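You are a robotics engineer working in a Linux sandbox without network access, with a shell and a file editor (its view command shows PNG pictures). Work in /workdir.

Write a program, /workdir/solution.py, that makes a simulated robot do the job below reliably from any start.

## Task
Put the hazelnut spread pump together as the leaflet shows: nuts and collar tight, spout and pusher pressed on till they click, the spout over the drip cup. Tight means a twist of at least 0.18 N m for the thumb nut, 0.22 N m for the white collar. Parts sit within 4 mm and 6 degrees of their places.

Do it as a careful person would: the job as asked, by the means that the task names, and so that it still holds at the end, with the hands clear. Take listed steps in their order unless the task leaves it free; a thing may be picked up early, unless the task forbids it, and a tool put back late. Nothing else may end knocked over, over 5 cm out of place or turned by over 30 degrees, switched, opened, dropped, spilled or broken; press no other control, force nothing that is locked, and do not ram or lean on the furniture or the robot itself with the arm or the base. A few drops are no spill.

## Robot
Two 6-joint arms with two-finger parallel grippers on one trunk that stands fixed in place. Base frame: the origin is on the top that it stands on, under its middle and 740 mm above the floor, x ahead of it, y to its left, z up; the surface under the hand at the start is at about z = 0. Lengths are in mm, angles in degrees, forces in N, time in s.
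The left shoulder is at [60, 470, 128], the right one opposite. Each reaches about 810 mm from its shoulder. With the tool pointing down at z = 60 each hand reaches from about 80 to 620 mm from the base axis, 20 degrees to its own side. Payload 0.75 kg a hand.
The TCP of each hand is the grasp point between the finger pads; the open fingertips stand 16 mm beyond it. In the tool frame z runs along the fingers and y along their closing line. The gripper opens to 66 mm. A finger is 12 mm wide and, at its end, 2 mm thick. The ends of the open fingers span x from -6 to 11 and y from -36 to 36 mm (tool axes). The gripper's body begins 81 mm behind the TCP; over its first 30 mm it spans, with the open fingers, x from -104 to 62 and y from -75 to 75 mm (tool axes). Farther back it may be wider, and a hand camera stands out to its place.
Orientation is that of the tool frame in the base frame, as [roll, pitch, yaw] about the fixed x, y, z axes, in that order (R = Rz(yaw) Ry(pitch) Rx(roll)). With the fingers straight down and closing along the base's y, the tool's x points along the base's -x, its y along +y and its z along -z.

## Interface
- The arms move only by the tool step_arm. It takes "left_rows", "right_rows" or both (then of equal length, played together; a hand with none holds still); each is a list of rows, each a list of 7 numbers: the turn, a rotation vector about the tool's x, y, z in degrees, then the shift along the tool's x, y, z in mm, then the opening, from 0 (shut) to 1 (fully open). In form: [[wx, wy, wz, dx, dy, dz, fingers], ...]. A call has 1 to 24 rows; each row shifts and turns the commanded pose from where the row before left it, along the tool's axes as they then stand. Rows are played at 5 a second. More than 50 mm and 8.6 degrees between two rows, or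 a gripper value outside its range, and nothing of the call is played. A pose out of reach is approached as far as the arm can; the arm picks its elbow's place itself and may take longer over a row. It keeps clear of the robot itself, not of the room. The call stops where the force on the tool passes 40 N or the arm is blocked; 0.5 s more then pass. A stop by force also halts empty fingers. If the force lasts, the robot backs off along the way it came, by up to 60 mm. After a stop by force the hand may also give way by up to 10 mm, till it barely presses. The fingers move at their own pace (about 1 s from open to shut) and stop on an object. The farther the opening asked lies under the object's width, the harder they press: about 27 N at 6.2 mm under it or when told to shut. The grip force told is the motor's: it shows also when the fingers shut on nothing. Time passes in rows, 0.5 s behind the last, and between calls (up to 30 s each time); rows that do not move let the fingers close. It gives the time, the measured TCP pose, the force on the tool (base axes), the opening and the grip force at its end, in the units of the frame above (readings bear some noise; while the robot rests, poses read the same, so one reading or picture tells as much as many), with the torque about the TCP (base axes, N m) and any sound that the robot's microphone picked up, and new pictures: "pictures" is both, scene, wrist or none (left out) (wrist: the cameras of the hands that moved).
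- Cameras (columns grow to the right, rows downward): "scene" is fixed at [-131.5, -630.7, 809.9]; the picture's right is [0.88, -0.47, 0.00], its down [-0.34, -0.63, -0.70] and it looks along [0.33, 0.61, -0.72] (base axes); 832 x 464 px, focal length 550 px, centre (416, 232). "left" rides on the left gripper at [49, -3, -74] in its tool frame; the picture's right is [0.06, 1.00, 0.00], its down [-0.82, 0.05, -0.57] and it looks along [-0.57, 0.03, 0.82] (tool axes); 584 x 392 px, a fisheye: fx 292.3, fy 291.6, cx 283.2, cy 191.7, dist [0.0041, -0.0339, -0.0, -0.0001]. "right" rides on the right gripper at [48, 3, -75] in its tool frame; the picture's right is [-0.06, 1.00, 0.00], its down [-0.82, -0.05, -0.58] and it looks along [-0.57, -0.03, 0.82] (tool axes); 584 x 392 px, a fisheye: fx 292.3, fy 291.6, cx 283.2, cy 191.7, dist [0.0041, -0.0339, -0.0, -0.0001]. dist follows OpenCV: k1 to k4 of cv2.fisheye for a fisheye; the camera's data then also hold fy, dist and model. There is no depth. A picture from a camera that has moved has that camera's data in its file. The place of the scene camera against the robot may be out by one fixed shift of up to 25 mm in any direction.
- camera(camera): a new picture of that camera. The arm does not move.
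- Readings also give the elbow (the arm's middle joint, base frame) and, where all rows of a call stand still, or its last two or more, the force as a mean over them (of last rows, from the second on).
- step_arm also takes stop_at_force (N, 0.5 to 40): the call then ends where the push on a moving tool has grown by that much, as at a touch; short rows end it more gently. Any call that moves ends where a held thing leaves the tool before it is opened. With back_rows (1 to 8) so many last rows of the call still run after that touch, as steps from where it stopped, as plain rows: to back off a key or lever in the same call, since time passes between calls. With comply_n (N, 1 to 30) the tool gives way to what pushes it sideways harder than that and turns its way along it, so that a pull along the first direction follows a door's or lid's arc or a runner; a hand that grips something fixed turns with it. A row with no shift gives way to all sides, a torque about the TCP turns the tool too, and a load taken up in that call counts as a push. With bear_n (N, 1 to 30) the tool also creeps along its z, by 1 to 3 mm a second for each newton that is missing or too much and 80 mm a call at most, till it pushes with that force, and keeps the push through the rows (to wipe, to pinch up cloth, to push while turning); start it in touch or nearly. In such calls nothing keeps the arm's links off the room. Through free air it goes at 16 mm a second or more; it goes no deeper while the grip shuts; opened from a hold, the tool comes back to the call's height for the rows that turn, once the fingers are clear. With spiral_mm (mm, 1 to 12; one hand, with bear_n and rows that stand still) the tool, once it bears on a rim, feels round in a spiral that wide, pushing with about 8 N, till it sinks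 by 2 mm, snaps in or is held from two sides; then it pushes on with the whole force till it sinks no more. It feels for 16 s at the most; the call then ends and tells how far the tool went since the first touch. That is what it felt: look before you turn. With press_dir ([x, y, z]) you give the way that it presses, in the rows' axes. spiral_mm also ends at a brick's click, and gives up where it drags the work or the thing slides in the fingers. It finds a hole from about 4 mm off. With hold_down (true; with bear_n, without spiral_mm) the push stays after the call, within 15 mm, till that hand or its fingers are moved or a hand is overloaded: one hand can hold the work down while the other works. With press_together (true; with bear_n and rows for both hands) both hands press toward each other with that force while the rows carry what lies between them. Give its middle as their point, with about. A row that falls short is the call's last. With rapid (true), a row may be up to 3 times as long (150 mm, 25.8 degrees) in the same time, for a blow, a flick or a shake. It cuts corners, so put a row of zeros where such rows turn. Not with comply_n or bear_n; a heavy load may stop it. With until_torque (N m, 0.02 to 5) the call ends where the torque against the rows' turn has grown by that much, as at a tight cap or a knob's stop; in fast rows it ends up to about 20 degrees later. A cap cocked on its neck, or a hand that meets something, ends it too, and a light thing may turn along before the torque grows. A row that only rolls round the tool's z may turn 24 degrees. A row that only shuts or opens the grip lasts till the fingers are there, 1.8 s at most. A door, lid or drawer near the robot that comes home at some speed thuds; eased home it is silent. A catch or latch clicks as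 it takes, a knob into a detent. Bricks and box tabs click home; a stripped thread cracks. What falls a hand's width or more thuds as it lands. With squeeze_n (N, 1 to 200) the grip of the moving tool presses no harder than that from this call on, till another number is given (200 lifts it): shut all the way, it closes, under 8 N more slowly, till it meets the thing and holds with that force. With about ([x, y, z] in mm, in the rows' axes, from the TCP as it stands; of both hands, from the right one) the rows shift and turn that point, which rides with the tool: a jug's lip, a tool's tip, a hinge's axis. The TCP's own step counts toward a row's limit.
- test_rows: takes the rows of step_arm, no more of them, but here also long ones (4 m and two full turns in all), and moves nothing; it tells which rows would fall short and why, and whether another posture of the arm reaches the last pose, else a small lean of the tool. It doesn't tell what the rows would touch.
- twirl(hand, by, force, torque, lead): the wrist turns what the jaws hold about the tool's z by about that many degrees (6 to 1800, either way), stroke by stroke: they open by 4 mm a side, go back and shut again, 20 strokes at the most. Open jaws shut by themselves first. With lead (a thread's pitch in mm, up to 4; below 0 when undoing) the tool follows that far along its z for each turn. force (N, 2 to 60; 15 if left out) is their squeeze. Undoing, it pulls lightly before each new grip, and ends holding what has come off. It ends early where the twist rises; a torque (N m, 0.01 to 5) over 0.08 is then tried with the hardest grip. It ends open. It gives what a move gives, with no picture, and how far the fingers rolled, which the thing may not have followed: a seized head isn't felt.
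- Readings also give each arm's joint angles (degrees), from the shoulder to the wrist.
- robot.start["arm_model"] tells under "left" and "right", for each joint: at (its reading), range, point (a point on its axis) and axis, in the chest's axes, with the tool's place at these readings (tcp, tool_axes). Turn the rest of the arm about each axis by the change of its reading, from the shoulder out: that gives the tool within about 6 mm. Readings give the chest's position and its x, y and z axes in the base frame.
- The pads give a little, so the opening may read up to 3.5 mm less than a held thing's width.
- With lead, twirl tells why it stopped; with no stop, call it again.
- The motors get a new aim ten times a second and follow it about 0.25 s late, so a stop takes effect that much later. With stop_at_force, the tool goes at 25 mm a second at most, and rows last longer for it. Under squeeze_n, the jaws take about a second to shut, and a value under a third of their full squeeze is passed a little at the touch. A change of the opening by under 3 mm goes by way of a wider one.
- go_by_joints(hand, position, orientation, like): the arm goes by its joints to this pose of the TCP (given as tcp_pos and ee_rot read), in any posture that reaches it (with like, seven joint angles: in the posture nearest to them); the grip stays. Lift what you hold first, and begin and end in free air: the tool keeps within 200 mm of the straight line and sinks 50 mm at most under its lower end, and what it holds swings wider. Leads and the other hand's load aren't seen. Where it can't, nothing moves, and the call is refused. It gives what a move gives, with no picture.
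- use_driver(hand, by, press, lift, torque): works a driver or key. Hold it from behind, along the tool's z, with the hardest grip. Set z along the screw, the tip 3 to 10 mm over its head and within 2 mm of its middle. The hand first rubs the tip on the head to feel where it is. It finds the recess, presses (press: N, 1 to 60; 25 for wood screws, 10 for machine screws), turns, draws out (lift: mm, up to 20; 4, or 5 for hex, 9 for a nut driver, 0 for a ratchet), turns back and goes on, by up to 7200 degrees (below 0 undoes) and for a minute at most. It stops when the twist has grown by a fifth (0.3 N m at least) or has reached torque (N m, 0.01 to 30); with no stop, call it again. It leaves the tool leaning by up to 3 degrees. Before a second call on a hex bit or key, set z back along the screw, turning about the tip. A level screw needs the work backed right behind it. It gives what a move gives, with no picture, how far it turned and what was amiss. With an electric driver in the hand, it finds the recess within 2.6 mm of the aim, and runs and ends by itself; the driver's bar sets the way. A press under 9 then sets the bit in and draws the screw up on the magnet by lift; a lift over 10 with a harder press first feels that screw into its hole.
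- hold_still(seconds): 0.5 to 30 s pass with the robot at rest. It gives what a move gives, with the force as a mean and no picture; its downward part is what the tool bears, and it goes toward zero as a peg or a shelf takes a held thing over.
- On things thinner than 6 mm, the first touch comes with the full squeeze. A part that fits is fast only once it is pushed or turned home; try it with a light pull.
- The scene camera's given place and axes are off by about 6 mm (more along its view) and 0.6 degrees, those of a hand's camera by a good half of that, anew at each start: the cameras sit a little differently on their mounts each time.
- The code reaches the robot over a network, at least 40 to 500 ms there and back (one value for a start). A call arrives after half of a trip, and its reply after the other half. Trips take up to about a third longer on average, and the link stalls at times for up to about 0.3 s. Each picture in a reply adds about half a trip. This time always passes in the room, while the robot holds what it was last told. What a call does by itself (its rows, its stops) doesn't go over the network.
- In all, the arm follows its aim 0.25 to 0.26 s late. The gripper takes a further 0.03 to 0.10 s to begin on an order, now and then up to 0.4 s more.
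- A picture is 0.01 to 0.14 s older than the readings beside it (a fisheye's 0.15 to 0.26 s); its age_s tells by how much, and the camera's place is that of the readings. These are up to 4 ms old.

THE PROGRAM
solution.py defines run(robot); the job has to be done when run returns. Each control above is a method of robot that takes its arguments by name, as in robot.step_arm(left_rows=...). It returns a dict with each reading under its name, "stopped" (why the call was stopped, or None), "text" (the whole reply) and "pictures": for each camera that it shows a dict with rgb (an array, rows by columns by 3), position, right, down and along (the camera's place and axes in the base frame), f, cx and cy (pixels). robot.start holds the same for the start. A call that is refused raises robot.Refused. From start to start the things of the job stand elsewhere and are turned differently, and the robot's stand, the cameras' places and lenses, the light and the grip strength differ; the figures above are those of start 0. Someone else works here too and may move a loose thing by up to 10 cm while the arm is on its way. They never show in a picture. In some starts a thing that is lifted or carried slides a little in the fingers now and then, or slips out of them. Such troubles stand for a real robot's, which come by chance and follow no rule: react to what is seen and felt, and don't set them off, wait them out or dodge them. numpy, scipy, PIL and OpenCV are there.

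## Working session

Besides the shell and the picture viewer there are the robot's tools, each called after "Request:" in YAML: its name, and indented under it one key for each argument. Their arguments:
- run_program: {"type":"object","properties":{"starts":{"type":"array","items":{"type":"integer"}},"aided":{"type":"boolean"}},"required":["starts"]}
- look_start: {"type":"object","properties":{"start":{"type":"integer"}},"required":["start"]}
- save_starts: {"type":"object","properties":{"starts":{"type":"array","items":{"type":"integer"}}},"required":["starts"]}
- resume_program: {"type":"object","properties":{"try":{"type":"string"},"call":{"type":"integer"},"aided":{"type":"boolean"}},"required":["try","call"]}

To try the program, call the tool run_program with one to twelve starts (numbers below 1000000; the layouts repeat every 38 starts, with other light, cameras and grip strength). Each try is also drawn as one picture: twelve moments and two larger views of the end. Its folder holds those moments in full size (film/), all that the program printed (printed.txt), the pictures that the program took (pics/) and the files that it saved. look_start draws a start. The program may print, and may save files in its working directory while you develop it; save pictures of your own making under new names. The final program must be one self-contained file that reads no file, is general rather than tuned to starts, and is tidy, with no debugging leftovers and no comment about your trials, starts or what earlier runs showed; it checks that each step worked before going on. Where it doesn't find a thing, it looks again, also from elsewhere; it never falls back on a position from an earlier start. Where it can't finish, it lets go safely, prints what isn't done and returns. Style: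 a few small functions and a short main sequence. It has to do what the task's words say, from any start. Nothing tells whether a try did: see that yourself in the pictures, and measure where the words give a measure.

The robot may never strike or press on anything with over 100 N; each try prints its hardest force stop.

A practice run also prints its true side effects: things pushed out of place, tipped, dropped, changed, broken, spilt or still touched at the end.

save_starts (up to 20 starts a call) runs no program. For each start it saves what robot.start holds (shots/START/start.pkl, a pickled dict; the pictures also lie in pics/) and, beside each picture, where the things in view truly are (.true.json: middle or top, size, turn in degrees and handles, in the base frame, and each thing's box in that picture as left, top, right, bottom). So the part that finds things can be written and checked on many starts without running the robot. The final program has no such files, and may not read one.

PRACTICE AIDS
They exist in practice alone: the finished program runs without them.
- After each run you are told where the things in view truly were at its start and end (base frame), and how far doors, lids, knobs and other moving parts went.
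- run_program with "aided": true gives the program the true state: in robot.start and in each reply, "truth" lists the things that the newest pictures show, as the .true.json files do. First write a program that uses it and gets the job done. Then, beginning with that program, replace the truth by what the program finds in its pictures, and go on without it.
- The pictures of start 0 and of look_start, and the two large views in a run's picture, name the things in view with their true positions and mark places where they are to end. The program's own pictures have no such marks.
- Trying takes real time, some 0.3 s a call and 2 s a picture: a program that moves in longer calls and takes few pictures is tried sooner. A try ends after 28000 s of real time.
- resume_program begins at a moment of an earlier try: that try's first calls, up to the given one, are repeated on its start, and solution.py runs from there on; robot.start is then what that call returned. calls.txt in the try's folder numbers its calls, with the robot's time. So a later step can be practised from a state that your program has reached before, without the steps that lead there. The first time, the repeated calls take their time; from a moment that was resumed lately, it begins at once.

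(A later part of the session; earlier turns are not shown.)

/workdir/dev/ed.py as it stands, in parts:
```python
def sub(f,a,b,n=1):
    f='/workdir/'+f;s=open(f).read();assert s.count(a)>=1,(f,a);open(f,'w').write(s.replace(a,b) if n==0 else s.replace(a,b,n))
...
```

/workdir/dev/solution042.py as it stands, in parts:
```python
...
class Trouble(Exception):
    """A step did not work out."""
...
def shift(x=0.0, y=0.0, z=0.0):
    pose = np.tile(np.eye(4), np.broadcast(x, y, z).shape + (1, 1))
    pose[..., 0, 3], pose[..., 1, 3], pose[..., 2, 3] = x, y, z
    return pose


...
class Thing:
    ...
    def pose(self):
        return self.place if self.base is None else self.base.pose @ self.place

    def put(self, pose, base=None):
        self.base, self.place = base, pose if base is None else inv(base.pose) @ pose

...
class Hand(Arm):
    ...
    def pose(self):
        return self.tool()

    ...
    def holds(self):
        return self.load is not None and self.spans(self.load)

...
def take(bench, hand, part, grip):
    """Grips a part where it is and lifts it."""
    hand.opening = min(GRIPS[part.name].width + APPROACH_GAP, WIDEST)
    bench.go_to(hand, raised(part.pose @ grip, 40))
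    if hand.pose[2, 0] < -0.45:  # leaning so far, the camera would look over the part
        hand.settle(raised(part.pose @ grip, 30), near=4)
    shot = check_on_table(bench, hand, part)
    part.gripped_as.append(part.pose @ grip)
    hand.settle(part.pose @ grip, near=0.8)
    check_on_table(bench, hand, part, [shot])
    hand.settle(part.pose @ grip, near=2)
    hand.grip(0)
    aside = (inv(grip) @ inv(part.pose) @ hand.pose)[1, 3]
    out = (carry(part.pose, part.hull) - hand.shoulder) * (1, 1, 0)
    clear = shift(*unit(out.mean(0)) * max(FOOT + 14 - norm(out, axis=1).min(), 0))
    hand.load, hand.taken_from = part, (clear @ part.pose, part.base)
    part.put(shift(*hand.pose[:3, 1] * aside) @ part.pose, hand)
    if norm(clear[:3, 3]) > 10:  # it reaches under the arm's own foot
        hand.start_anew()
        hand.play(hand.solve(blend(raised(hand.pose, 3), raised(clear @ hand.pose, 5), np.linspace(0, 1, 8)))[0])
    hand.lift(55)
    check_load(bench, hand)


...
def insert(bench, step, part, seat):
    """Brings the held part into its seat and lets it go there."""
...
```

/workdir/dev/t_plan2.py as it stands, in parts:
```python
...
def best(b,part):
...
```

```bash
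cd /workdir; sed -n 120,197p src/d_finding.py; cat src/e_hand.py
```

```text
        x, y = CELL * stride * np.mgrid[-reach:reach + 1, -reach:reach + 1]
        top, footprint, inside, around, areas = carry(thing.pose, thing.hull)[:, 2].max(), np.inf, [], [], []

        def mean(share, mask):
            return cv2.filter2D(share[::stride, ::stride], -1, np.float32(mask / mask.sum()), borderType=cv2.BORDER_CONSTANT)

        for level in [level for level in LEVELS if level < top + 1]:
            points, shares = np.dstack([x, y, 0 * x + level]), self.shares[level]
            distances = np.array([s.distance(carry(inv(thing.pose @ s.place), points)) for s in thing.coloured])
            footprint = np.minimum(footprint, distances.min(0))
            for colour in {s.colour for s, d in zip(thing.coloured, distances) if d.min() < stride}:
                cut = distances[[s.colour == colour for s in thing.coloured]].min(0) < stride
                plain = colour in ("light", "dark")
                share = (0.5 * shares[colour] + 0.5 * (shares["light"] + shares["dark"])) if plain else shares[colour]
                inside.append(np.log(mean(share, cut) + 0.01))
                around.append(mean(shares["table"], abs(footprint - 9) < 5))
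                areas.append(cut.sum() * (1 if plain else 4))
        return np.exp(2 * np.average(inside, 0, areas)) * (np.average(around, 0, areas) + 0.05)

    def guesses(self, thing, tilt):
        """Poses of the thing with that tilt and their likeness, the likeliest first."""
        found, rest, stride = [], thing.resting(tilt), 1 + int(thing.radius / 90)
        for yaw in [0] if thing.round and tilt[2, 2] == 1 else np.arange(0, 360, 7.5 if thing.radius > 50 else 15):
            thing.put(turn("z", yaw) @ rest)
            likeness = self.likeness(thing, stride)
            peaks = np.argwhere((likeness == cv2.dilate(likeness, np.ones((7, 7)))) & (likeness > 0.03))
            found += [(likeness[i, j], shift(*self.spots[:, i * stride, j * stride]) @ thing.pose) for i, j in peaks]
        return sorted(found, key=lambda guess: -guess[0])


def sideways(reach, count=15):
    return shift(*grid(*[np.linspace(-reach, reach, count)] * 2))


def refit(thing, shots, scene, reach, spread=ON_TABLE):
    """Fits a thing on the table to the shots, within some reach of where it is; gives how well it matches."""
    thing.lay_down()
    start, fits, coiled = thing.pose, [], thing.name == "spring" and len(shots) < 3
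    for spin in range(0, 360, 60 if coiled else 360):
        thing.put(start @ turn("z", spin))
        slide(thing, shots, scene, sideways(reach))
        fit(shots, scene, [(thing, shift(*thing.centre()), spread)], passes=(4, 2.5, 1.5, 1))
        fits.append((match(thing, shots, scene), thing.pose))
    merit, thing.place = max(fits, key=lambda f: f[0])
    if coiled:
        thing.unspin(start)
    return merit


def has_room(thing, scene, table):
    """Whether the thing, where it is, lies on the table and within no other thing."""
    hull = carry(thing.pose, thing.hull[::7])
    core = hull.mean(0) + (hull - hull.mean(0)) * np.resize([1, 0.1, 0.4, 0.7], len(hull))[:, None]
    return (np.mean(table.distance(carry(inv(table.place), hull)) > -12) < 0.35
            and all(np.mean(t.distance(core) < 1) < 0.12 for t in scene if not t.rides_on(thing)))


def find(thing, plan, scene, table):
    """Puts the thing where colours and edges speak most for it; gives how well they do."""
    best = (0, thing.pose)
    for tilt in [np.eye(4), *LYING.get(thing.name, [])]:
        tried, first = [], 0
        for likeness, pose in plan.guesses(thing, tilt):
            if len(tried) > 5 or likeness < 0.45 * first:
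                break
            thing.put(pose)
            hull = carry(pose, thing.hull[::7])
            if any(norm(hull - h, axis=1).mean() < 0.3 * thing.radius + 8 for h in tried) or not has_room(thing, scene, table):
                continue
            tried, first = tried + [hull], first or likeness
            merit = refit(thing, best_views(plan.shots, thing.centre(), 7), scene, 8 + thing.radius / 6)
            merit *= has_room(thing, scene, table) * 0.65 ** sum(norm(thing.centre() - spot) < 15 for spot in thing.missed_at)
            LOG.append((thing.name, tilt, likeness, merit, thing.pose))  # dev
            best = max(best, (merit * likeness**0.5, thing.pose), key=lambda b: b[0])
        if best[0] > 0.33 and tilt[2, 2] == 1:
            break
    thing.put(best[1])
    return best[0]
# ---------------------------------------------------------------- moving a hand

WIDEST, FARTHEST, OVER_ALL = 66, 595, 170
SLACK = 3.2  # how far the shoulder may hang behind its aim at most
STIFFNESS = np.array([4, 4, 4, 1.5, 1.5, 1.5])  # N m a degree
REST = np.array([15.0, -25, 95, 5, 120, -45])
GRIP_POINT, WRIST_POINT = shift(1, 0, 8), (0, 0, -WRIST)
BODY_BALLS = np.array([(x, y, -98, 26) for x in (0, -20) for y in (-60, -30, 0, 30, 60)] + [(x, 0, -106, 28) for x in (-40, -62, -84)]
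                      + [(48, 0, -86, 24), (0, 0, -135, 48), (0, 0, -185, 48)])


def swung(pose, pivot, point, way):
    """A pose turned about a pivot so that a point (both in its own frame) goes a short way."""
    pivot, point = carry(pose, [pivot, point])
    arm = point - pivot
    return shift(*pivot) @ as_pose([*np.degrees(np.cross(arm, way) / (arm @ arm)), 0, 0, 0]) @ shift(*-pivot) @ pose


def blend(start, end, shares):
    """Poses on the straight way from one pose to another."""
    poses = start @ as_pose(np.outer(shares, as_steps(inv(start) @ end) * (1, 1, 1, 0, 0, 0)))
    poses[:, :3, 3] += np.outer(shares, end[:3, 3] - start[:3, 3])
    return poses


def rows_needed(start, end, pace):
    steps = as_steps(inv(start) @ end)
    return max(norm(steps[:3]) / 8, norm(steps[3:]) / pace)


def finger_balls(gap):
    """Balls (x, y, z and radius in the tool's frame) along the outer edges of the fingers."""
    back, across, side = grid([0, 9, 20, 33, 47, 60, 73], [0, 0.5, 1], [1, -1])
    x = (1 - across) * (-2.4 - 0.36 * back) + across * (7.5 + 0.28 * back)
    return np.c_[x, side * (gap / 2 + 1.3 + 0.43 * back), 15.7 - back, back / 9]


class Hand(Arm):
    """An arm that moves. It is sent to a goal (joint angles) plus a bias that makes up for the joints' give."""

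    def __init__(self, robot, name):
        super().__init__(name, robot.start)
        self.robot, self.other, self.load, self.opening, self.clicks = robot, self, None, WIDEST, 0
        self.aim, self.allowed = self.reading(), {}
        self.start_anew()

    @property
    def pose(self):
        return self.tool()

    def meant(self):
        return self.tool(self.goal)

    def push(self):
        """How hard the hand bears down, beyond the joints' friction."""
        return self.reply.get(self.name + "_mean force", self.reply[self.name + "_ft_force"])[2] - 3.5

    def twist(self):
        """The torque against a right-hand turn about the tool's z, beyond the joint's friction."""
        return -np.dot(self.reply[self.name + "_ft_torque"], self.reading()[:3, 2]) - 0.05

    def spans(self, part):
        width = GRIPS[part.name].width
        return max(width - (13 if part.name == "barrel" else 4), 0.9) < self.gap() < width + 5

    def holds(self):
        return self.load is not None and self.spans(self.load)

    def call(self, control, **arguments):
        self.reply = self.other.reply = getattr(self.robot, control)(**arguments)
        self.clicks += bool(re.search("heard.*(click|snap)", self.reply["text"]))

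    def start_anew(self):
        """Goes on from where the hand is, with a bias that keeps it from hanging below its goal."""
        self.goal, self.bias, self.slack = self.joints(), np.array([0, -SLACK, 0, 0, 0, 0]), SLACK

    def fix_aim(self):
        """Gives the arm its commanded pose outright, as rows only change it. To be done in free air."""
        aim = links(self.side, self.goal + self.bias)[2]
        angles = Rotation.from_matrix(aim[:3, :3]).as_euler("xyz", degrees=True)
        with contextlib.suppress(self.robot.Refused):
            self.call("go_by_joints", hand=self.name, position=aim[:3, 3].tolist(), orientation=angles.tolist(),
                      like=self.reply[self.name + "_joint angles"])
            self.aim = aim

    def send(self, steps, still, **options):
        """Plays steps; tells whether they got to the end or were stopped by the torque asked for."""
        rows = [[*map(float, step), self.opening / WIDEST] for step in steps + [np.zeros(6)] * still]
        for first in range(0, len(rows), 24):
            self.call("step_arm", **{self.name + "_rows": rows[first:first + 24]}, **options)
            if why := self.reply["stopped"]:
                self.aim, self.other.aim, self.goal = self.reading(), self.other.reading(), self.joints()
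                if "torque" not in why:
                    raise Trouble(why)
                self.play([self.goal], still=0)
                return False
            if "would meet" in self.reply["text"]:
                self.aim, self.goal = self.reading(), self.joints()
                raise Trouble("the arm comes too near the robot itself")
        return True

    def may_reach(self, pose, gap):
        """Whether the robot lets the hand come down to a pose; close to the arm's own foot, it is asked."""
        out, key = (pose[:3, 3] - self.shoulder) * (1, 1, 0), pose.round(2).tobytes()
        if norm(out) < 200 and key not in self.allowed:
            above, there = self.solve(raised(shift(*-unit(out)) @ pose, np.array([150, 0])))[0]
            path = [self.aim, *links(self.side, np.vstack([np.linspace(self.goal, above, 12)[1:], there]))[2]]
            rows = [[*map(float, as_steps(inv(a) @ b)), gap / WIDEST] for a, b in zip(path, path[1:])]
            answer = self.robot.test_rows(**{self.name + "_rows": rows})["text"]
            note("    ask", norm(out), np.degrees(np.arcsin(pose[:2, 2] @ unit(out)[:2])), np.degrees(np.arcsin(pose[:2, 1] @ unit(out)[:2])), answer[:150])  # dev
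            self.allowed[key] = not re.search("no clear posture|would meet", answer)
        return self.allowed.get(key, True)

    def play(self, path, still=2):
        """Takes the joints along a path."""
        steps = []
        for self.goal in path:
            aim = links(self.side, self.goal + self.bias)[2]
            for pose in blend(self.aim, aim, np.linspace(0, 1, int(rows_needed(self.aim, aim, 48) / 1.03) + 2)[1:]):
                steps.append(as_steps(inv(self.aim) @ pose))
                self.aim = pose
        self.send(steps, still)

    def roll(self, by, pace=24, still=1, **options):
        """Turns the last joint alone."""
        count = int(abs(by) / pace) + 1
        self.goal, self.aim = self.goal - (0, 0, 0, 0, 0, self.side * by), self.aim @ turn("z", by)
        return self.send([(0, 0, by / count, 0, 0, 0)] * count, still, **options)

    def grip(self, opening, squeeze=200):
        self.opening = min(opening, WIDEST)
        self.send([], 1, squeeze_n=squeeze)

    def arc(self, start, end):
        """A path on which all joints turn evenly."""
        rough = self.tool(np.linspace(start, end, 9))
        count = max(sum(rows_needed(a, b, 40) for a, b in zip(rough, rough[1:])), abs(end - start).max() / 7)
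        return np.linspace(start, end, int(count * 1.1) + 2)[1:]

    def rise(self, pose, height, pace=30):
        """A path straight up from a pose, as far as that is within reach and the elbow does not swing far back."""
        poses = raised(pose, np.linspace(0, height, int(height / pace) + 2))
        wrist = poses[:, :3, 3] - WRIST * poses[:, :3, 2] - self.shoulder
        nearest, farthest = np.sqrt(np.maximum([FOREARM**2 - (wrist[:, 2] - 290) ** 2, (FARTHEST + 4) ** 2 - wrist[:, 2] ** 2], 0))
        out = norm(wrist[:, :2], axis=1)
        poses[:, :2, 3] += unit(wrist[:, :2]) * (np.clip(out, nearest - 100, farthest) - out)[:, None]
        return np.clip(self.solve(poses)[0], *(JOINT_RANGE + (2, -2)).T)

    def ease(self):
        """Stops bearing on anything, and stays where it is."""
        self.bias = np.array([0, -1.2, -0.3, 0, 0, 0])
        self.play([self.joints()], still=1)

    def lift(self, height):
        self.start_anew()
        self.play(self.rise(self.pose, height, 14)[1:], still=3)

    def nudge(self, pose, tip, drop, gain, force=0):
        """Goes so far down, or bears down so much harder. With a gain, it also makes up for the error of the tip (a point
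        in the tool's frame) sideways from a pose; as the large joints stick, the wrist alone does that for the last mm."""
        now, here = self.joints(), self.pose
        level = raised(pose, (carry(here, tip) - carry(pose, tip))[2])
        off = (carry(here, WRIST_POINT) - carry(level, WRIST_POINT)) * (1, 1, 0)
        level = swung(level, tip, WRIST_POINT, unit(off) * min(norm(off), 2.5))
        end = self.solve(raised(blend(here, level, [gain])[0], -drop))[0]
        levers = (carry(here, tip) - carry(self.tool(now + np.eye(6)), [tip])[:, 0])[:, 2] / np.radians(1000)
        self.bias = np.clip(self.bias + self.goal - now + force * levers / STIFFNESS, -5, 5)
        if abs(end[1] - now[1]) > 0.1 and self.push() < 3:
            self.bias[1] = min(self.bias[1], -self.slack) if end[1] < now[1] else max(self.bias[1], -0.8)
        self.play(np.linspace(now, end, int(rows_needed(here, self.tool(end), 7)) + 2)[1:])
        if self.joints()[1] < now[1] - 0.1:
            self.slack = (self.joints() - self.goal - self.bias)[1]

    def settle(self, pose, tips=GRIP_POINT[None, :3, 3], near=0.5):
        """Comes down to a pose in steps, till the tips (points in the tool's frame) are there."""
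        lowest, highest = -2 - near, 2.5 * near
        for count in range(24):
            miss = carry(self.pose, tips) - carry(pose, tips)
            aside, above = norm(miss[:, :2], axis=1).max(), miss[:, 2].mean()
            note("      settle", count, miss.mean(0), as_steps(inv(pose) @ self.pose)[:3], self.joints() - self.goal - self.bias, self.push(), quiet=True)  # dev
            if self.push() > 12:
                raise Trouble("the hand meets something")
            if aside < near * (1 + count / 8) and lowest < above < highest:
                return note("settled", count, aside, above, as_steps(inv(pose) @ self.pose)[:3])  # dev
                return
            drop = max(0.7 * above, above - 8, 2) if above > highest else min(above, -4) if above < lowest else 0
            self.nudge(pose, tips.mean(0), drop, 1 if drop > 6 else 0.7)
        if aside > 4 * near or abs(above) > 4:
            raise Trouble("the hand does not come to rest at its place")

    def look(self):
        return Shot(self, self.robot.camera(camera=self.name)["pictures"][self.name])
```

```bash
cd /workdir; cat src/g_looking.py src/i_job.py
```

```text
# ---------------------------------------------------------------- keeping track of things

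SURVEY = np.array([REST, (20, -5, 75, -10, 90, -90), (25, 5, 65, -20, 120, -110), (45, -10, 80, -15, 100, -110),
                   (65, 5, 70, -30, 95, -110), (72, -10, 80, -20, 110, -55), (80, -20, 90, 0, 115, 20), (50, 5, 65, 20, 115, 40),
                   (15, 10, 60, 30, 120, 60), (30, -10, 85, 25, 115, 25), (40, -20, 90, 0, 110, -45), (20, -10, 80, 5, 120, -45),
                   (15, -20, 90, -5, 115, -20)])
LARGE = ["housing", "leaflet", "liner", "block", "cover", "barrel", "collar", "drip cup", "pusher"]
SMALL = ["portion ring", "thumb nut", "thumb nut", "piston", "spout", "spring"]
BALL_REST = shift(93, 0, 27)
AS_HELD, SLIPPED = (0.5, 0.5, 1, 0.25, 0.5, 0.25), (2, 4, 3, 3, 0.8, 3)
SLIPS = as_pose(np.transpose(grid([0], np.arange(-9, 9.1, 3), [0], np.arange(-5, 5.1), [0], np.arange(-5, 8.1))))
IN_VIEW, AS_BEFORE = (0.25, 0.25, 1, 3, 3, 1.5), (0.05, 0.05, 0.1, 0.4, 0.4, 0.3)
PLAY = collections.defaultdict(lambda: (0.5, 0.5, 0.01, 0.6, 0.6, 0.7), {
    "drip cup": (1, 1, 2, 1.5, 1.5, 1), "cover": (0.15, 0.15, 0.4, 0.6, 0.6, 0.3), "barrel": (0.2, 0.2, 0.01, 0.6, 0.6, 0.5),
    "piston": (2.5, 2.5, 0.01, 1, 1, 1.5), "spout": (2, 2, 4, 1, 1, 1.5), "pusher": (2, 2, 0.01, 1, 1, 1.5)})
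SEEN = 0.27


def look_over_table(bench):
    """Pictures of the whole table, by one empty hand after the other; each time from somewhat other places."""
    shots, aside = [], np.sin(2.2 * bench.surveys) * np.array([6, 0, 0, 0, 0, -20])
    bench.surveys += 1
    for hand in [hand for hand in bench.hands if not hand.load]:
        hand.opening = WIDEST
        for joints in SURVEY + aside:
            hand.play(hand.arc(hand.goal, joints), still=3)
            shots.append(hand.look())
        hand.play(hand.arc(hand.goal, REST), still=0)
    return shots


def find_things(bench, shots):
    """Finds all things on the table that these pictures do not show in their known places."""
    things = [thing for thing in bench.scene if thing.name != "stand"]
    for thing in things:
        if thing.base is None and thing.place is not NOWHERE and refit(thing, best_views(shots, thing.centre(), 7), bench.scene, 8) < 0.35:
            thing.put(NOWHERE)
    plan = Plan(shots, [thing for thing in things if thing.pose[2, 3] > -100])
    bench.table = bench.table or plan.table()
    for thing in [thing for thing in things if thing.place is NOWHERE]:
        merit = find(thing, plan, bench.scene, bench.table)
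        note("found", thing.name, merit, thing.pose[:3, 3], thing.pose[2, 2], things=[thing])  # dev
        if thing.name == "ball" and merit < 0.2:
            thing.base, thing.place = bench.named("block")[0], BALL_REST


def survey(bench):
    """Calibrates the arms and finds all things."""
    for hand in bench.hands:
        hand.play(np.vstack([hand.arc(hand.goal, drawn_in := np.r_[hand.goal[0], REST[1:]]), hand.arc(drawn_in, REST)]))
        hand.fix_aim()
    shots = look_over_table(bench)
    for hand in bench.hands:
        sight_camera(hand, [shot for shot in shots if shot.arm is hand])
    calibrate(bench.hands, shots)
    for hand in bench.hands:
        hand.table_tint = table_tint([shot for shot in shots if shot.arm is hand])
    large = [Thing(name, NOWHERE) for name in LARGE]
    bench.table, bench.scene = None, [Thing("stand", np.eye(4))] + large
    find_things(bench, shots)
    recalibrate(bench.hands, shots, bench.scene, [t for t in large if t.name != "leaflet" and t.place is not NOWHERE])
    bench.scene += [Thing(name, NOWHERE) for name in SMALL]
    find_things(bench, shots)
    bench.scene.append(ball := Thing("ball", BALL_REST))
    ball.base = bench.named("block")[0]


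def check_on_table(bench, hand, part, earlier=()):
    """Finds a part anew close to where it was, and waits till it keeps still; gives the picture."""
    thing = part.base or part
    expected = thing.place
    for _ in range(5):
        before, shot = thing.centre(), hand.look()
        refit(thing, [*earlier, shot], bench.scene, 3 if earlier else 8, UNDER_HAND)
        seen = match(thing, [shot], bench.scene) > (0.6 * SEEN if earlier else SEEN)
        note("  on table", match(thing, [shot], bench.scene), thing.centre() - before, shot=shot, things=[part])  # dev
        if seen and norm(thing.centre() - before) < 4:
            return shot
        if not seen and not earlier:
            break
        hand.call("hold_still", seconds=1)
        earlier = ()
    thing.put(expected)
    thing.miss()
    raise Trouble(f"the {part.name} is not where it was")


def check_load(bench, hand):
    """Finds how the load sits in the fingers: as before, unless another pose fits better by enough. Gives the picture."""
    part, shot, pivot, before, fits = hand.load, hand.look(), hand.pose @ GRIP_POINT, hand.load.place, []
    for spread, slips in ((AS_HELD, None), (SLIPPED, None), (SLIPPED, SLIPS)):
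        part.place = before
        if slips is not None:
            slide(part, [shot], bench.scene, about(pivot, slips))
        fit([shot], bench.scene, [(part, pivot, spread)], passes=(2, 1.5, 1) if spread is AS_HELD else (4, 2.5, 1.5, 1))
        change = as_steps(about(shift(*-pivot[:3, 3]), part.pose @ inv(hand.pose @ before)))
        change[5] = max(change[5], -0.25 * change[5])  # sliding down is the likeliest
        doubt = 0.045 * (spread is SLIPPED) + norm(change) * (0.03 if part.name in ("drip cup", "ball", "spring") else 0.014)
        fits.append((match(part, [shot], bench.scene), doubt, part.place))
    merit, _, part.place = max(fits, key=lambda f: f[0] - f[1])
    note("  load", np.array([f[0] for f in fits]).round(2).tolist(), hand.gap(), "kept" if part.place is fits[0][2] else "SLIP", as_steps(inv(GRIP_POINT) @ part.place @ inv(before) @ GRIP_POINT), shot=shot, things=[part])  # dev
    if not hand.holds() or merit < 0.15:
        raise Trouble(f"the {part.name} does not sit in the fingers")
    return shot


def measure_pump(bench, shots):
    """Finds the pump, and each part within its play, as these shots have it: so the arm's remaining errors drop out."""
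    housing, parts, before = bench.housing, [t for t in bench.scene if t.base is bench.housing], bench.housing.pose
    housing.lay_down()
    for part in parts:
        part.place = part.seat
    slide(housing, shots, bench.scene, sideways(7))
    pivots = [(part, part.pose @ shift(z=110 * (part.name == "barrel")), PLAY[part.name]) for part in parts]
    fit(shots, bench.scene, [(housing, housing.pose @ shift(z=100), IN_VIEW)] + pivots, CAMERA_SLACK)
    merit = match(housing, shots, bench.scene)
    for shot in shots: note("  pump", merit, as_steps(inv(before) @ housing.pose), shot=shot, things=[housing] + parts, parts=True)  # dev
    if merit < SEEN:
        housing.put(before)
        raise Trouble("the pump is not where it was")
    return shots


def view_pump(bench, hand, tool):
    """Measures the pump with the empty hand, from either side of a tool pose over it; gives the pictures."""
    spot = np.minimum(tool[:3, 3], (np.inf, np.inf, 100))
    for height, dip in sorted(itertools.product(range(25, 200, 20), range(0, 61, 15)), key=sum):
        dipped = tool @ about(shift(*WRIST_POINT), turn("y", dip))
        views = np.array([hand.rise(dipped @ shift(y=y), height)[-1] for y in (0, 35, -35)])
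        _, down, along = carry(inv(hand.tool(views[0]) @ hand.mount()), spot)
        if down > -0.5 * along and bench.clearance(hand, views, WIDEST).min() > 15:
            break
    else:
        raise Trouble("the hand finds no view of the pump")
    note("view", height, dip)  # dev
    hand.opening, shots = WIDEST, []
    bench.go_to(hand, hand.tool(views[0]))
    for joints in views[1:]:
        hand.play(hand.arc(hand.goal, joints), still=3)
        shots.append(hand.look())
    return measure_pump(bench, shots)


def spout_angle(bench, shots):
    """How far the spout is turned from its place, by shots in which the pump has been measured."""
    spout, = bench.named("spout")
    spout.place = spout.seat
    slide(spout, shots, bench.scene, about(spout.pose, turn("z", np.arange(-25, 25, 0.5))))
    fit(shots, bench.scene, [(spout, spout.pose, PLAY["spout"])])
    note("  spout", heading(spout.place), match(spout, shots, bench.scene), shot=shots[0], things=[spout])  # dev
    return heading(spout.place)


def cup_offset(bench, cup, shot):
    """Finds the drip cup on its tray by the dark inside of its rim; gives how far it stands off its seat."""
    measure_pump(bench, [shot])
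    edge, places, dark = rim((32.5, 25), 17.5), sideways(10, 41) @ cup.seat, 1 / (shot.rgb[..., 1] + np.float32(4))
    poses = inv(shot.camera()) @ bench.housing.pose @ places
    inner, outer = (shot.pixels(carry(poses, edge[:, :3] + np.cross(unit(edge[:, 3:]), (0, 0, out)))) for out in (-1.5, 1.5))
    merit = (lookup(dark, inner) - lookup(dark, outer)) * lookup(shot.clear, inner) * lookup(shot.clear, outer)
    cup.place = places[merit.sum(1).argmax()]
    note("  cup", (cup.place - cup.seat)[:2, 3], shot=shot, things=[cup])  # dev
    return abs(cup.place - cup.seat).max()


def check_seat(bench, hand, part):
    """Looks whether a part sits in the pump: from where the hand is and, in doubt, from elsewhere."""
    with contextlib.suppress(Trouble):
        if match(part, measure_pump(bench, [hand.look()]), bench.scene) > SEEN or part.name in ("ball", "spring"):
            return
    if match(part, view_pump(bench, hand, raised(hand.pose, -50)), bench.scene, trust=30) < SEEN:
        part.put(NOWHERE)
        raise Trouble(f"the {part.name} is not in its place")
# ---------------------------------------------------------------- the job

Step = collections.namedtuple("Step", "name onto spot entry end short", defaults=[3.5])
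Thread = collections.namedtuple("Thread", "pitch tight squeeze step")
SEATS = {"drip cup": 7, "liner": 13.5, "cover": 107, "thumb nut": 113, "barrel": 23, "ball": 30, "spring": 32, "piston": 99.5,
         "collar": 121, "portion ring": 149, "spout": 177.5, "pusher": 203}
THREADS = {"thumb nut": Thread(1, 0.18, 200, 5), "collar": Thread(2.7, 0.22, 16, 2.5)}
CLICKING, ATTEMPTS = ("spout", "pusher"), 10
STEPS = [Step("drip cup", "housing", (0, -103), 4, 0, 8), Step("liner", "housing", (0, 0), 69, 0, 7), Step("cover", "housing", (0, 0), 20, 0),
         Step("thumb nut", "housing", (72, 0), 14, 6), Step("thumb nut", "housing", (-72, 0), 14, 6),
         Step("barrel", "cover", (0, 0), 108, 0, 7), Step("ball", "barrel", (0, 0), 121, 124), Step("spring", "barrel", (0, 0), 113, 68),
         Step("piston", "barrel", (0, 0), 45.5, 0), Step("collar", "piston", (0, 0), 47, 5.5), Step("portion ring", "piston", (0, 0), 42.5, 0),
         Step("spout", "piston", (0, 0), 16, 0, 12), Step("pusher", "spout", (0, 0), 12, 0, 8)]


def target_of(bench, step, seat):
    """The seat in the pump, shifted with the top of the part that it goes onto."""
    onto, pose = bench.named(step.onto)[0], bench.housing.pose @ seat
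    if onto is bench.housing:
        return pose
    top = (0, 0, onto.hull[:, 2].max())
    return shift(*(carry(onto.pose, top) - carry(bench.housing.pose @ onto.seat, top))[:2]) @ pose


def way_in(bench, step):
    """The pose in which a step's part is let go, and from how high it comes down to it."""
    return bench.housing.pose @ shift(*step.spot, SEATS[step.name] + step.end), max(step.entry - step.end, 0) + 20


def choose_move(bench, step, part):
    """The best Move of a part to its seat; one that lies and has like ends may go in either way up."""
    poses = [part.pose]
    if part.name in ("spring", "portion ring") and part.lies():
        poses.append(part.pose @ about(shift(*part.middle), turn("y", 180)))
    move, pose = min(((bench.choose_grip(part, pose, *way_in(bench, step)), pose) for pose in poses), key=lambda m: m[0].cost)
    part.put(pose, part.base)
    return move


def fetch(bench, step, part):
    """Takes a part in a grip that also suits its seat, if need be by way of the table; gives the seat as turned for that grip."""
    if part.lies() and choose_move(bench, step, part).cost > HARD and bench.choose_ferry(part, *way_in(bench, step)).cost > HARD:
        if (detour := bench.choose_relaying(part)).hand:
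            ferry(bench, part, detour)
    move = choose_move(bench, step, part)
    if move.cost > AWKWARD and part.name != "ball" and (detour := bench.choose_ferry(part, *way_in(bench, step))).cost < move.cost:
        ferry(bench, part, detour)
        move = choose_move(bench, step, part)
    if move.hand is None:
        part.miss()
        raise Trouble(f"no hand can take the {part.name} to its place")
    note("==", step.name, move.cost, move.hand.name, move.hand.solve(part.pose @ move.grip), move.hand.solve(move.end @ move.grip), "lean", np.degrees(np.arcsin(-move.grip[2, 0])))  # dev
    seat = raised(inv(bench.housing.pose) @ move.end, -step.end)
    view_pump(bench, move.hand, raised(move.end, step.entry - step.end) @ move.grip)
    take(bench, move.hand, part, move.grip)
    return seat


def leave_in_pump(bench, hand, seat):
    """Lets the load go in its seat and checks it there; a drip cup that has stayed on its tray's rim is taken off again."""
    part, grip, origin = hand.load, inv(hand.load.place), hand.taken_from
    part.base, part.place, part.seat = bench.housing, seat, seat
    let_go(hand)
    check_seat(bench, hand, part)
    if part.name == "drip cup" and cup_offset(bench, part, hand.look()) > 3.4 + len(part.gripped_as) / 2:
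        take(bench, hand, part, grip)
        hand.taken_from = origin
        raise Trouble("the drip cup has not gone into its tray")


def insert(bench, step, part, seat):
    """Brings the held part into its seat and lets it go there."""
    hand, housing = part.base, bench.housing
    shot = bring(bench, hand, raised(target_of(bench, step, seat), step.entry + 18))
    before = housing.pose  # dev
    fit([shot], bench.scene, [(housing, housing.pose @ shift(z=100), AS_BEFORE)], passes=(2.5, 1.5, 1))
    merit = match(housing, [shot], bench.scene, trust=30)
    note("  over", merit, as_steps(inv(before) @ housing.pose), shot=shot, things=[t for t in bench.scene if t.rides_on(housing)] + [part])  # dev
    if merit < SEEN:
        raise Trouble("the pump is not where it was")
    target, hand.clicks = target_of(bench, step, seat), 0
    if part.name in CLICKING:
        lower(bench, hand, target, step.entry, step.end, step.short)
        with contextlib.suppress(Trouble):
            press_home(hand, target)
        if not hand.clicks:
            raise Trouble(f"the {part.name} does not click")
    else:
        for _ in range(3):
            lower(bench, hand, target, step.entry, step.end, step.short)
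            check_load(bench, hand)
            if part.pose[2, 3] - target[2, 3] < step.end + step.short + 1.5:
                break
        else:
            raise Trouble(f"the {part.name} slides in the fingers")
    leave_in_pump(bench, hand, raised(seat, step.end * (part.name in THREADS)))


def clear_hands(bench):
    """Puts back what the hands hold, and takes them out of the way."""
    for hand in bench.hands:
        if hand.holds():
            hand.lift(40)
            set_down(bench, hand, *hand.taken_from)
        elif hand.opening == 0:
            if hand.load:
                hand.load.put(NOWHERE)
            let_go(hand)
    for hand in bench.hands:
        bench.park(hand)


def do_step(bench, step):
    """Does a step of the leaflet, as far as it is not done; after trouble it first looks over the table."""
    if bench.troubled:
        clear_hands(bench)
        find_things(bench, look_over_table(bench))
    loose = [t for t in bench.named(step.name) if t.base is not bench.housing]
    part = next((t for t in bench.named(step.name) if t not in loose and np.allclose(t.seat[:2, 3], step.spot)), None)
    if part is None:
        part = min(loose, key=lambda t: choose_move(bench, step, t).cost) if len(loose) > 1 else loose[0]
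        insert(bench, step, part, fetch(bench, step, part))
    if part.name in THREADS:
        screw(bench, part)
    if part.name in CLICKING:
        point_spout(bench, part)


def persist(work, bench, *details):
    """Does some work, trying again after trouble; tells whether it got done."""
    for attempt in range(ATTEMPTS):
        bench.troubled = attempt > 0
        try:
            work(bench, *details)
            return True
        except (Trouble, bench.robot.Refused) as trouble:
            print(f"Trouble: {trouble}")
            note("TROUBLE", trouble)  # dev
    return False


def run(robot):
    bench, to_do = Bench(robot), STEPS
    if persist(survey, bench):
        to_do = list(itertools.dropwhile(lambda step: persist(do_step, bench, step), STEPS))
        persist(clear_hands, bench)
    print("Not done: " + ", ".join(step.name for step in to_do) if to_do else "The pump is put together.")
```

```bash
cd /workdir; sed -n 64,210p src/h_handling.py
```

```text
def lower(bench, hand, target, entry, end, short):
    """Lowers the load, which enters at one height over the target, till it is little short of its end; it feels for the way in."""
    part, to_camera = hand.load, unit(hand.pose[:3, 0] * (1, 1, 0))
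    shallow = part.name == "drip cup"  # its height tells too little, so it is always rubbed round, and widely
    for count, (aside, radius) in enumerate(SEARCH):
        shifted = shift(*aside * to_camera) @ target
        if outside := part.pose[2, 3] - target[2, 3] > entry - 10:
            if count:
                hand.lift(15)
                check_load(bench, hand)
            hand.settle(raised(shifted, entry + 5) @ inv(part.place), tips_of(part))
        if descend(hand, shifted, entry, end) < end + short and not shallow:
            return
        off = (carry(shifted @ inv(part.place), tips_of(part)) - carry(hand.pose, tips_of(part))).mean(0) * (1, 1, 0)
        note("   feel", aside, radius, off)  # dev
        feel_round(hand, max(radius, 5 * shallow), off * (outside and norm(off) < 4))
        if descend(hand, shifted, entry, end) < end + short:
            return
        hand.ease()
    raise Trouble(f"the {part.name} does not go in")


def press_home(hand, target):
    """Presses the load down, harder and harder, till it has clicked."""
    part, before = hand.load, np.inf
    tool, tip = target @ inv(part.place), tips_of(part).mean(0)
    for force in (12, 20, 30):
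        for _ in range(20):
            height = part.pose[2, 3] - target[2, 3]
            note("    press", height, "push", hand.push(), (carry(hand.pose, tip) - carry(tool, tip))[:2], as_steps(inv(tool) @ hand.pose)[:3], hand.joints() - hand.goal - hand.bias, things=[part])  # dev
            if hand.clicks or not hand.holds():
                return
            if hand.push() > force or height < -28:
                break
            blocked, before = height > before - 1 and hand.push() > 2, height
            hand.nudge(tool, tip, 0.5 if blocked else 2, 0.4, 2 * blocked)
        feel_round(hand, 2.5)


def let_go(hand):
    hand.load = None
    hand.ease()
    hand.grip(hand.gap() + RELEASE_GAP)
    hand.lift(50)


def set_down(bench, hand, pose, base=None):
    """Puts the load down on the table, or on a thing."""
    part = hand.load
    with contextlib.suppress(Trouble):
        bring(bench, hand, raised(pose, 30))
    if norm((part.pose - pose)[:2, 3]) < 35:
        with contextlib.suppress(Trouble):
            hand.settle(raised(pose, 8) @ inv(part.place), tips_of(part), near=1)
            any(descend(hand, pose, 0, 0) < 2.5 for _ in range(3))
    if norm((part.pose - pose)[:3, 3]) > 20:
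        raise Trouble(f"the {part.name} cannot be put down")
    part.put(pose, base)
    let_go(hand)


def ferry(bench, part, move):
    note("== ferry", part.name, move.cost, move.hand.name, move.end[:3, 3], move.end[2, 2], "lean", np.degrees(np.arcsin(-move.grip[2, 0])))  # dev
    take(bench, move.hand, part, move.grip)
    set_down(bench, move.hand, move.end)


def shut_on(hand, part, squeeze=200):
    hand.grip(0, squeeze)
    if not hand.spans(part):
        raise Trouble(f"the fingers have missed the {part.name}")


def tighten(hand, part, axis):
    """Turns on in small steps, till the twist is well over what is asked for; gives the most twist and the turn."""
    thread, twists = THREADS[part.name], [0]
    shut_on(hand, part)
    while len(twists) < 9 and twists[-1] < 1.7 * thread.tight:
        hand.play([hand.solve(about(axis, turn("z", -thread.step)) @ hand.meant())[0]], still=1)
        twists.append(hand.twist())
    note("  tighten", np.round(twists, 2).tolist(), hand.gap(), hand.reply[hand.name + "_ft_force"], things=[part])  # dev
    return max(twists), thread.step * (len(twists) - 1)


def screw(bench, part):
    """Turns a part down its thread, stroke by stroke, and tightens it: the twist has to show in several grips."""
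    hand, middle, (first, last) = bench.choose_stroke(part)
    thread, home, opened = THREADS[part.name], SEATS[part.name], GRIPS[part.name].width + RELEASE_GAP
    lean, twists, meets = np.degrees(np.arccos(min(-middle[2, 2], 1))), [], part.seat[2, 3] <= home
    note("strokes", hand.name, first, last, lean, hand.solve(bench.housing.pose @ part.seat @ middle))  # dev

    def axis():
        return moved_to(bench.housing.pose @ part.seat, part.pose[:3, 3])

    def roll():
        return as_steps(inv(axis() @ middle) @ hand.meant())[2]

    hand.opening = min(opened, WIDEST)
    bench.go_to(hand, raised(axis() @ middle, 25))
    for count in range(int(500 * (part.seat[2, 3] - home) / thread.pitch / (last - first)) + 14):
        if count % 4 == 0:
            hand.roll(-roll(), still=3)
            measure_pump(bench, [hand.look()])
        begin = -SWING if meets else first if count else 0
        hand.roll(begin - roll(), still=2)
        if meets:
            start = axis() @ turn("z", SWING) @ middle
            hand.play(hand.arc(hand.goal, hand.solve(moved_to(start, hand.meant()[:3, 3]))[0]))
            hand.settle(start, near=0.9)
            twist, turned = tighten(hand, part, axis())
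            if meets := twist > 0.5 * thread.tight:
                twists.append(twist)
            if sum(t > thread.tight * max(1.1, 1.6 - 0.08 * len(twists)) for t in twists) > 1 + lean / 12:
                let_go(hand)
                return check_seat(bench, hand, part)
        else:
            hand.settle(axis() @ middle @ turn("z", begin), near=1.1)
            shut_on(hand, part, thread.squeeze if lean < 7 else 12)
            to_go = 360 * (part.seat[2, 3] - home) / thread.pitch
            stopped = not hand.roll(last - begin, 24 if count and to_go > last - begin + 100 else 10, until_torque=0.12)
            turned = (roll() - begin) * (1 - lean / 200)
            meets = to_go - turned < 400 * stopped
            note("  stroke", count, turned, stopped, meets, hand.twist(), (hand.pose - axis() @ middle)[:3, 3], hand.gap(), things=[part])  # dev
        part.place = part.seat = raised(part.seat, max(-thread.pitch * turned / 360, home - part.seat[2, 3]))
        hand.grip(opened)
        if norm((hand.pose - axis() @ middle)[:2, 3]) > 4:
            hand.lift(25)
    raise Trouble(f"the {part.name} does not get tight")


def point_spout(bench, top):
    """Turns the pump's top part, and the spout with it, till the spout points over the middle of the drip cup."""
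    for _ in range(3):
        _, hand, grip, _ = bench.choose_grip(top, top.pose, bench.housing.pose @ top.seat, 25)
        if hand is None or abs(off := spout_angle(bench, view_pump(bench, hand, top.pose @ grip))) < 2:
            return
        hand.opening = GRIPS[top.name].width + APPROACH_GAP
        bench.go_to(hand, raised(top.pose @ grip, 25))
        hand.settle(top.pose @ grip, near=0.8)
        shut_on(hand, top)
        hand.play([hand.solve(about(top.pose, turn("z", -off)) @ hand.meant())[0]], still=3)
        let_go(hand)
```

```bash
cd /workdir; export OMP_NUM_THREADS=1; grep -n "gripped_as" src/*.py; python3 - <<'E'
import sys
sys.path.insert(0,'dev')
from ed import sub
sub('src/d_finding.py',"if best[0] > 0.33 and tilt[2, 2] == 1:","if best[0] > 0.33 and tilt[2, 2] == 1 and not thing.gripped_as:")
sub('src/h_handling.py',"""    part.put(shift(*hand.pose[:3, 1] * aside) @ part.pose, hand)
""","""    part.put(shift(*hand.pose[:3, 1] * aside) @ part.pose, hand)
    if not hand.holds():
        raise Trouble(f"the fingers have missed the {part.name}")
""")
E
python3 dev/build.py solution.py; python3 dev/unused.py solution.py; diff solution.py dev/solution042.py; cp solution.py dev/solution043.py; rm -rf dev/src043; cp -r src dev/src043; ls runs | tail -40
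python3 -c "
for r in ([237,246,249,260,250,235,251,263,228,238,244,253],):
    print(sorted(s%38 for s in r))
"; ls runs | grep ^039
```

```text
src/b_things.py:128:        self.missed_at, self.gripped_as = [], []
src/f_planning.py:92:            for earlier in part.gripped_as:
src/h_handling.py:13:    part.gripped_as.append(part.pose @ grip)
src/i_job.py:65:    if part.name == "drip cup" and cup_offset(bench, part, hand.look()) > 3.4 + len(part.gripped_as) / 2:
1640 lines
unused ['_', 'run']
undefined []
737c737
<         if best[0] > 0.33 and tilt[2, 2] == 1 and not thing.gripped_as:
---
>         if best[0] > 0.33 and tilt[2, 2] == 1:
1316,1317d1315
<     if not hand.holds():
<         raise Trouble(f"the fingers have missed the {part.name}")
1505c1503
< CLICKING, ATTEMPTS = ("spout", "pusher"), 10
---
> CLICKING, ATTEMPTS = ("spout", "pusher"), 6
1508c1506
<          Step("barrel", "cover", (0, 0), 108, 0, 7), Step("ball", "barrel", (0, 0), 121, 124), Step("spring", "barrel", (0, 0), 113, 68),
---
>          Step("barrel", "cover", (0, 0), 108, 0, 7), Step("ball", "barrel", (0, 0), 116, 119), Step("spring", "barrel", (0, 0), 113, 68),
038_start0
038_start11
038_start173
038_start2
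038_start5
039_start196
039_start199
039_start200
039_start206
039_start209
039_start211
039_start217
039_start220
039_start221
039_start222
039_start223
039_start225
040_start0
040_start168
040_start225
040_start44
040_start5
041_start0
041_start168
041_start173
041_start21
041_start22
041_start225
042_start228
042_start235
042_start237
042_start238
042_start244
042_start246
042_start249
042_start250
042_start251
042_start253
042_start260
042_start263
[0, 7, 9, 10, 16, 18, 21, 22, 23, 25, 32, 35]
039_start196
039_start199
039_start200
039_start206
039_start209
039_start211
039_start217
039_start220
039_start221
039_start222
039_start223
039_start225
```

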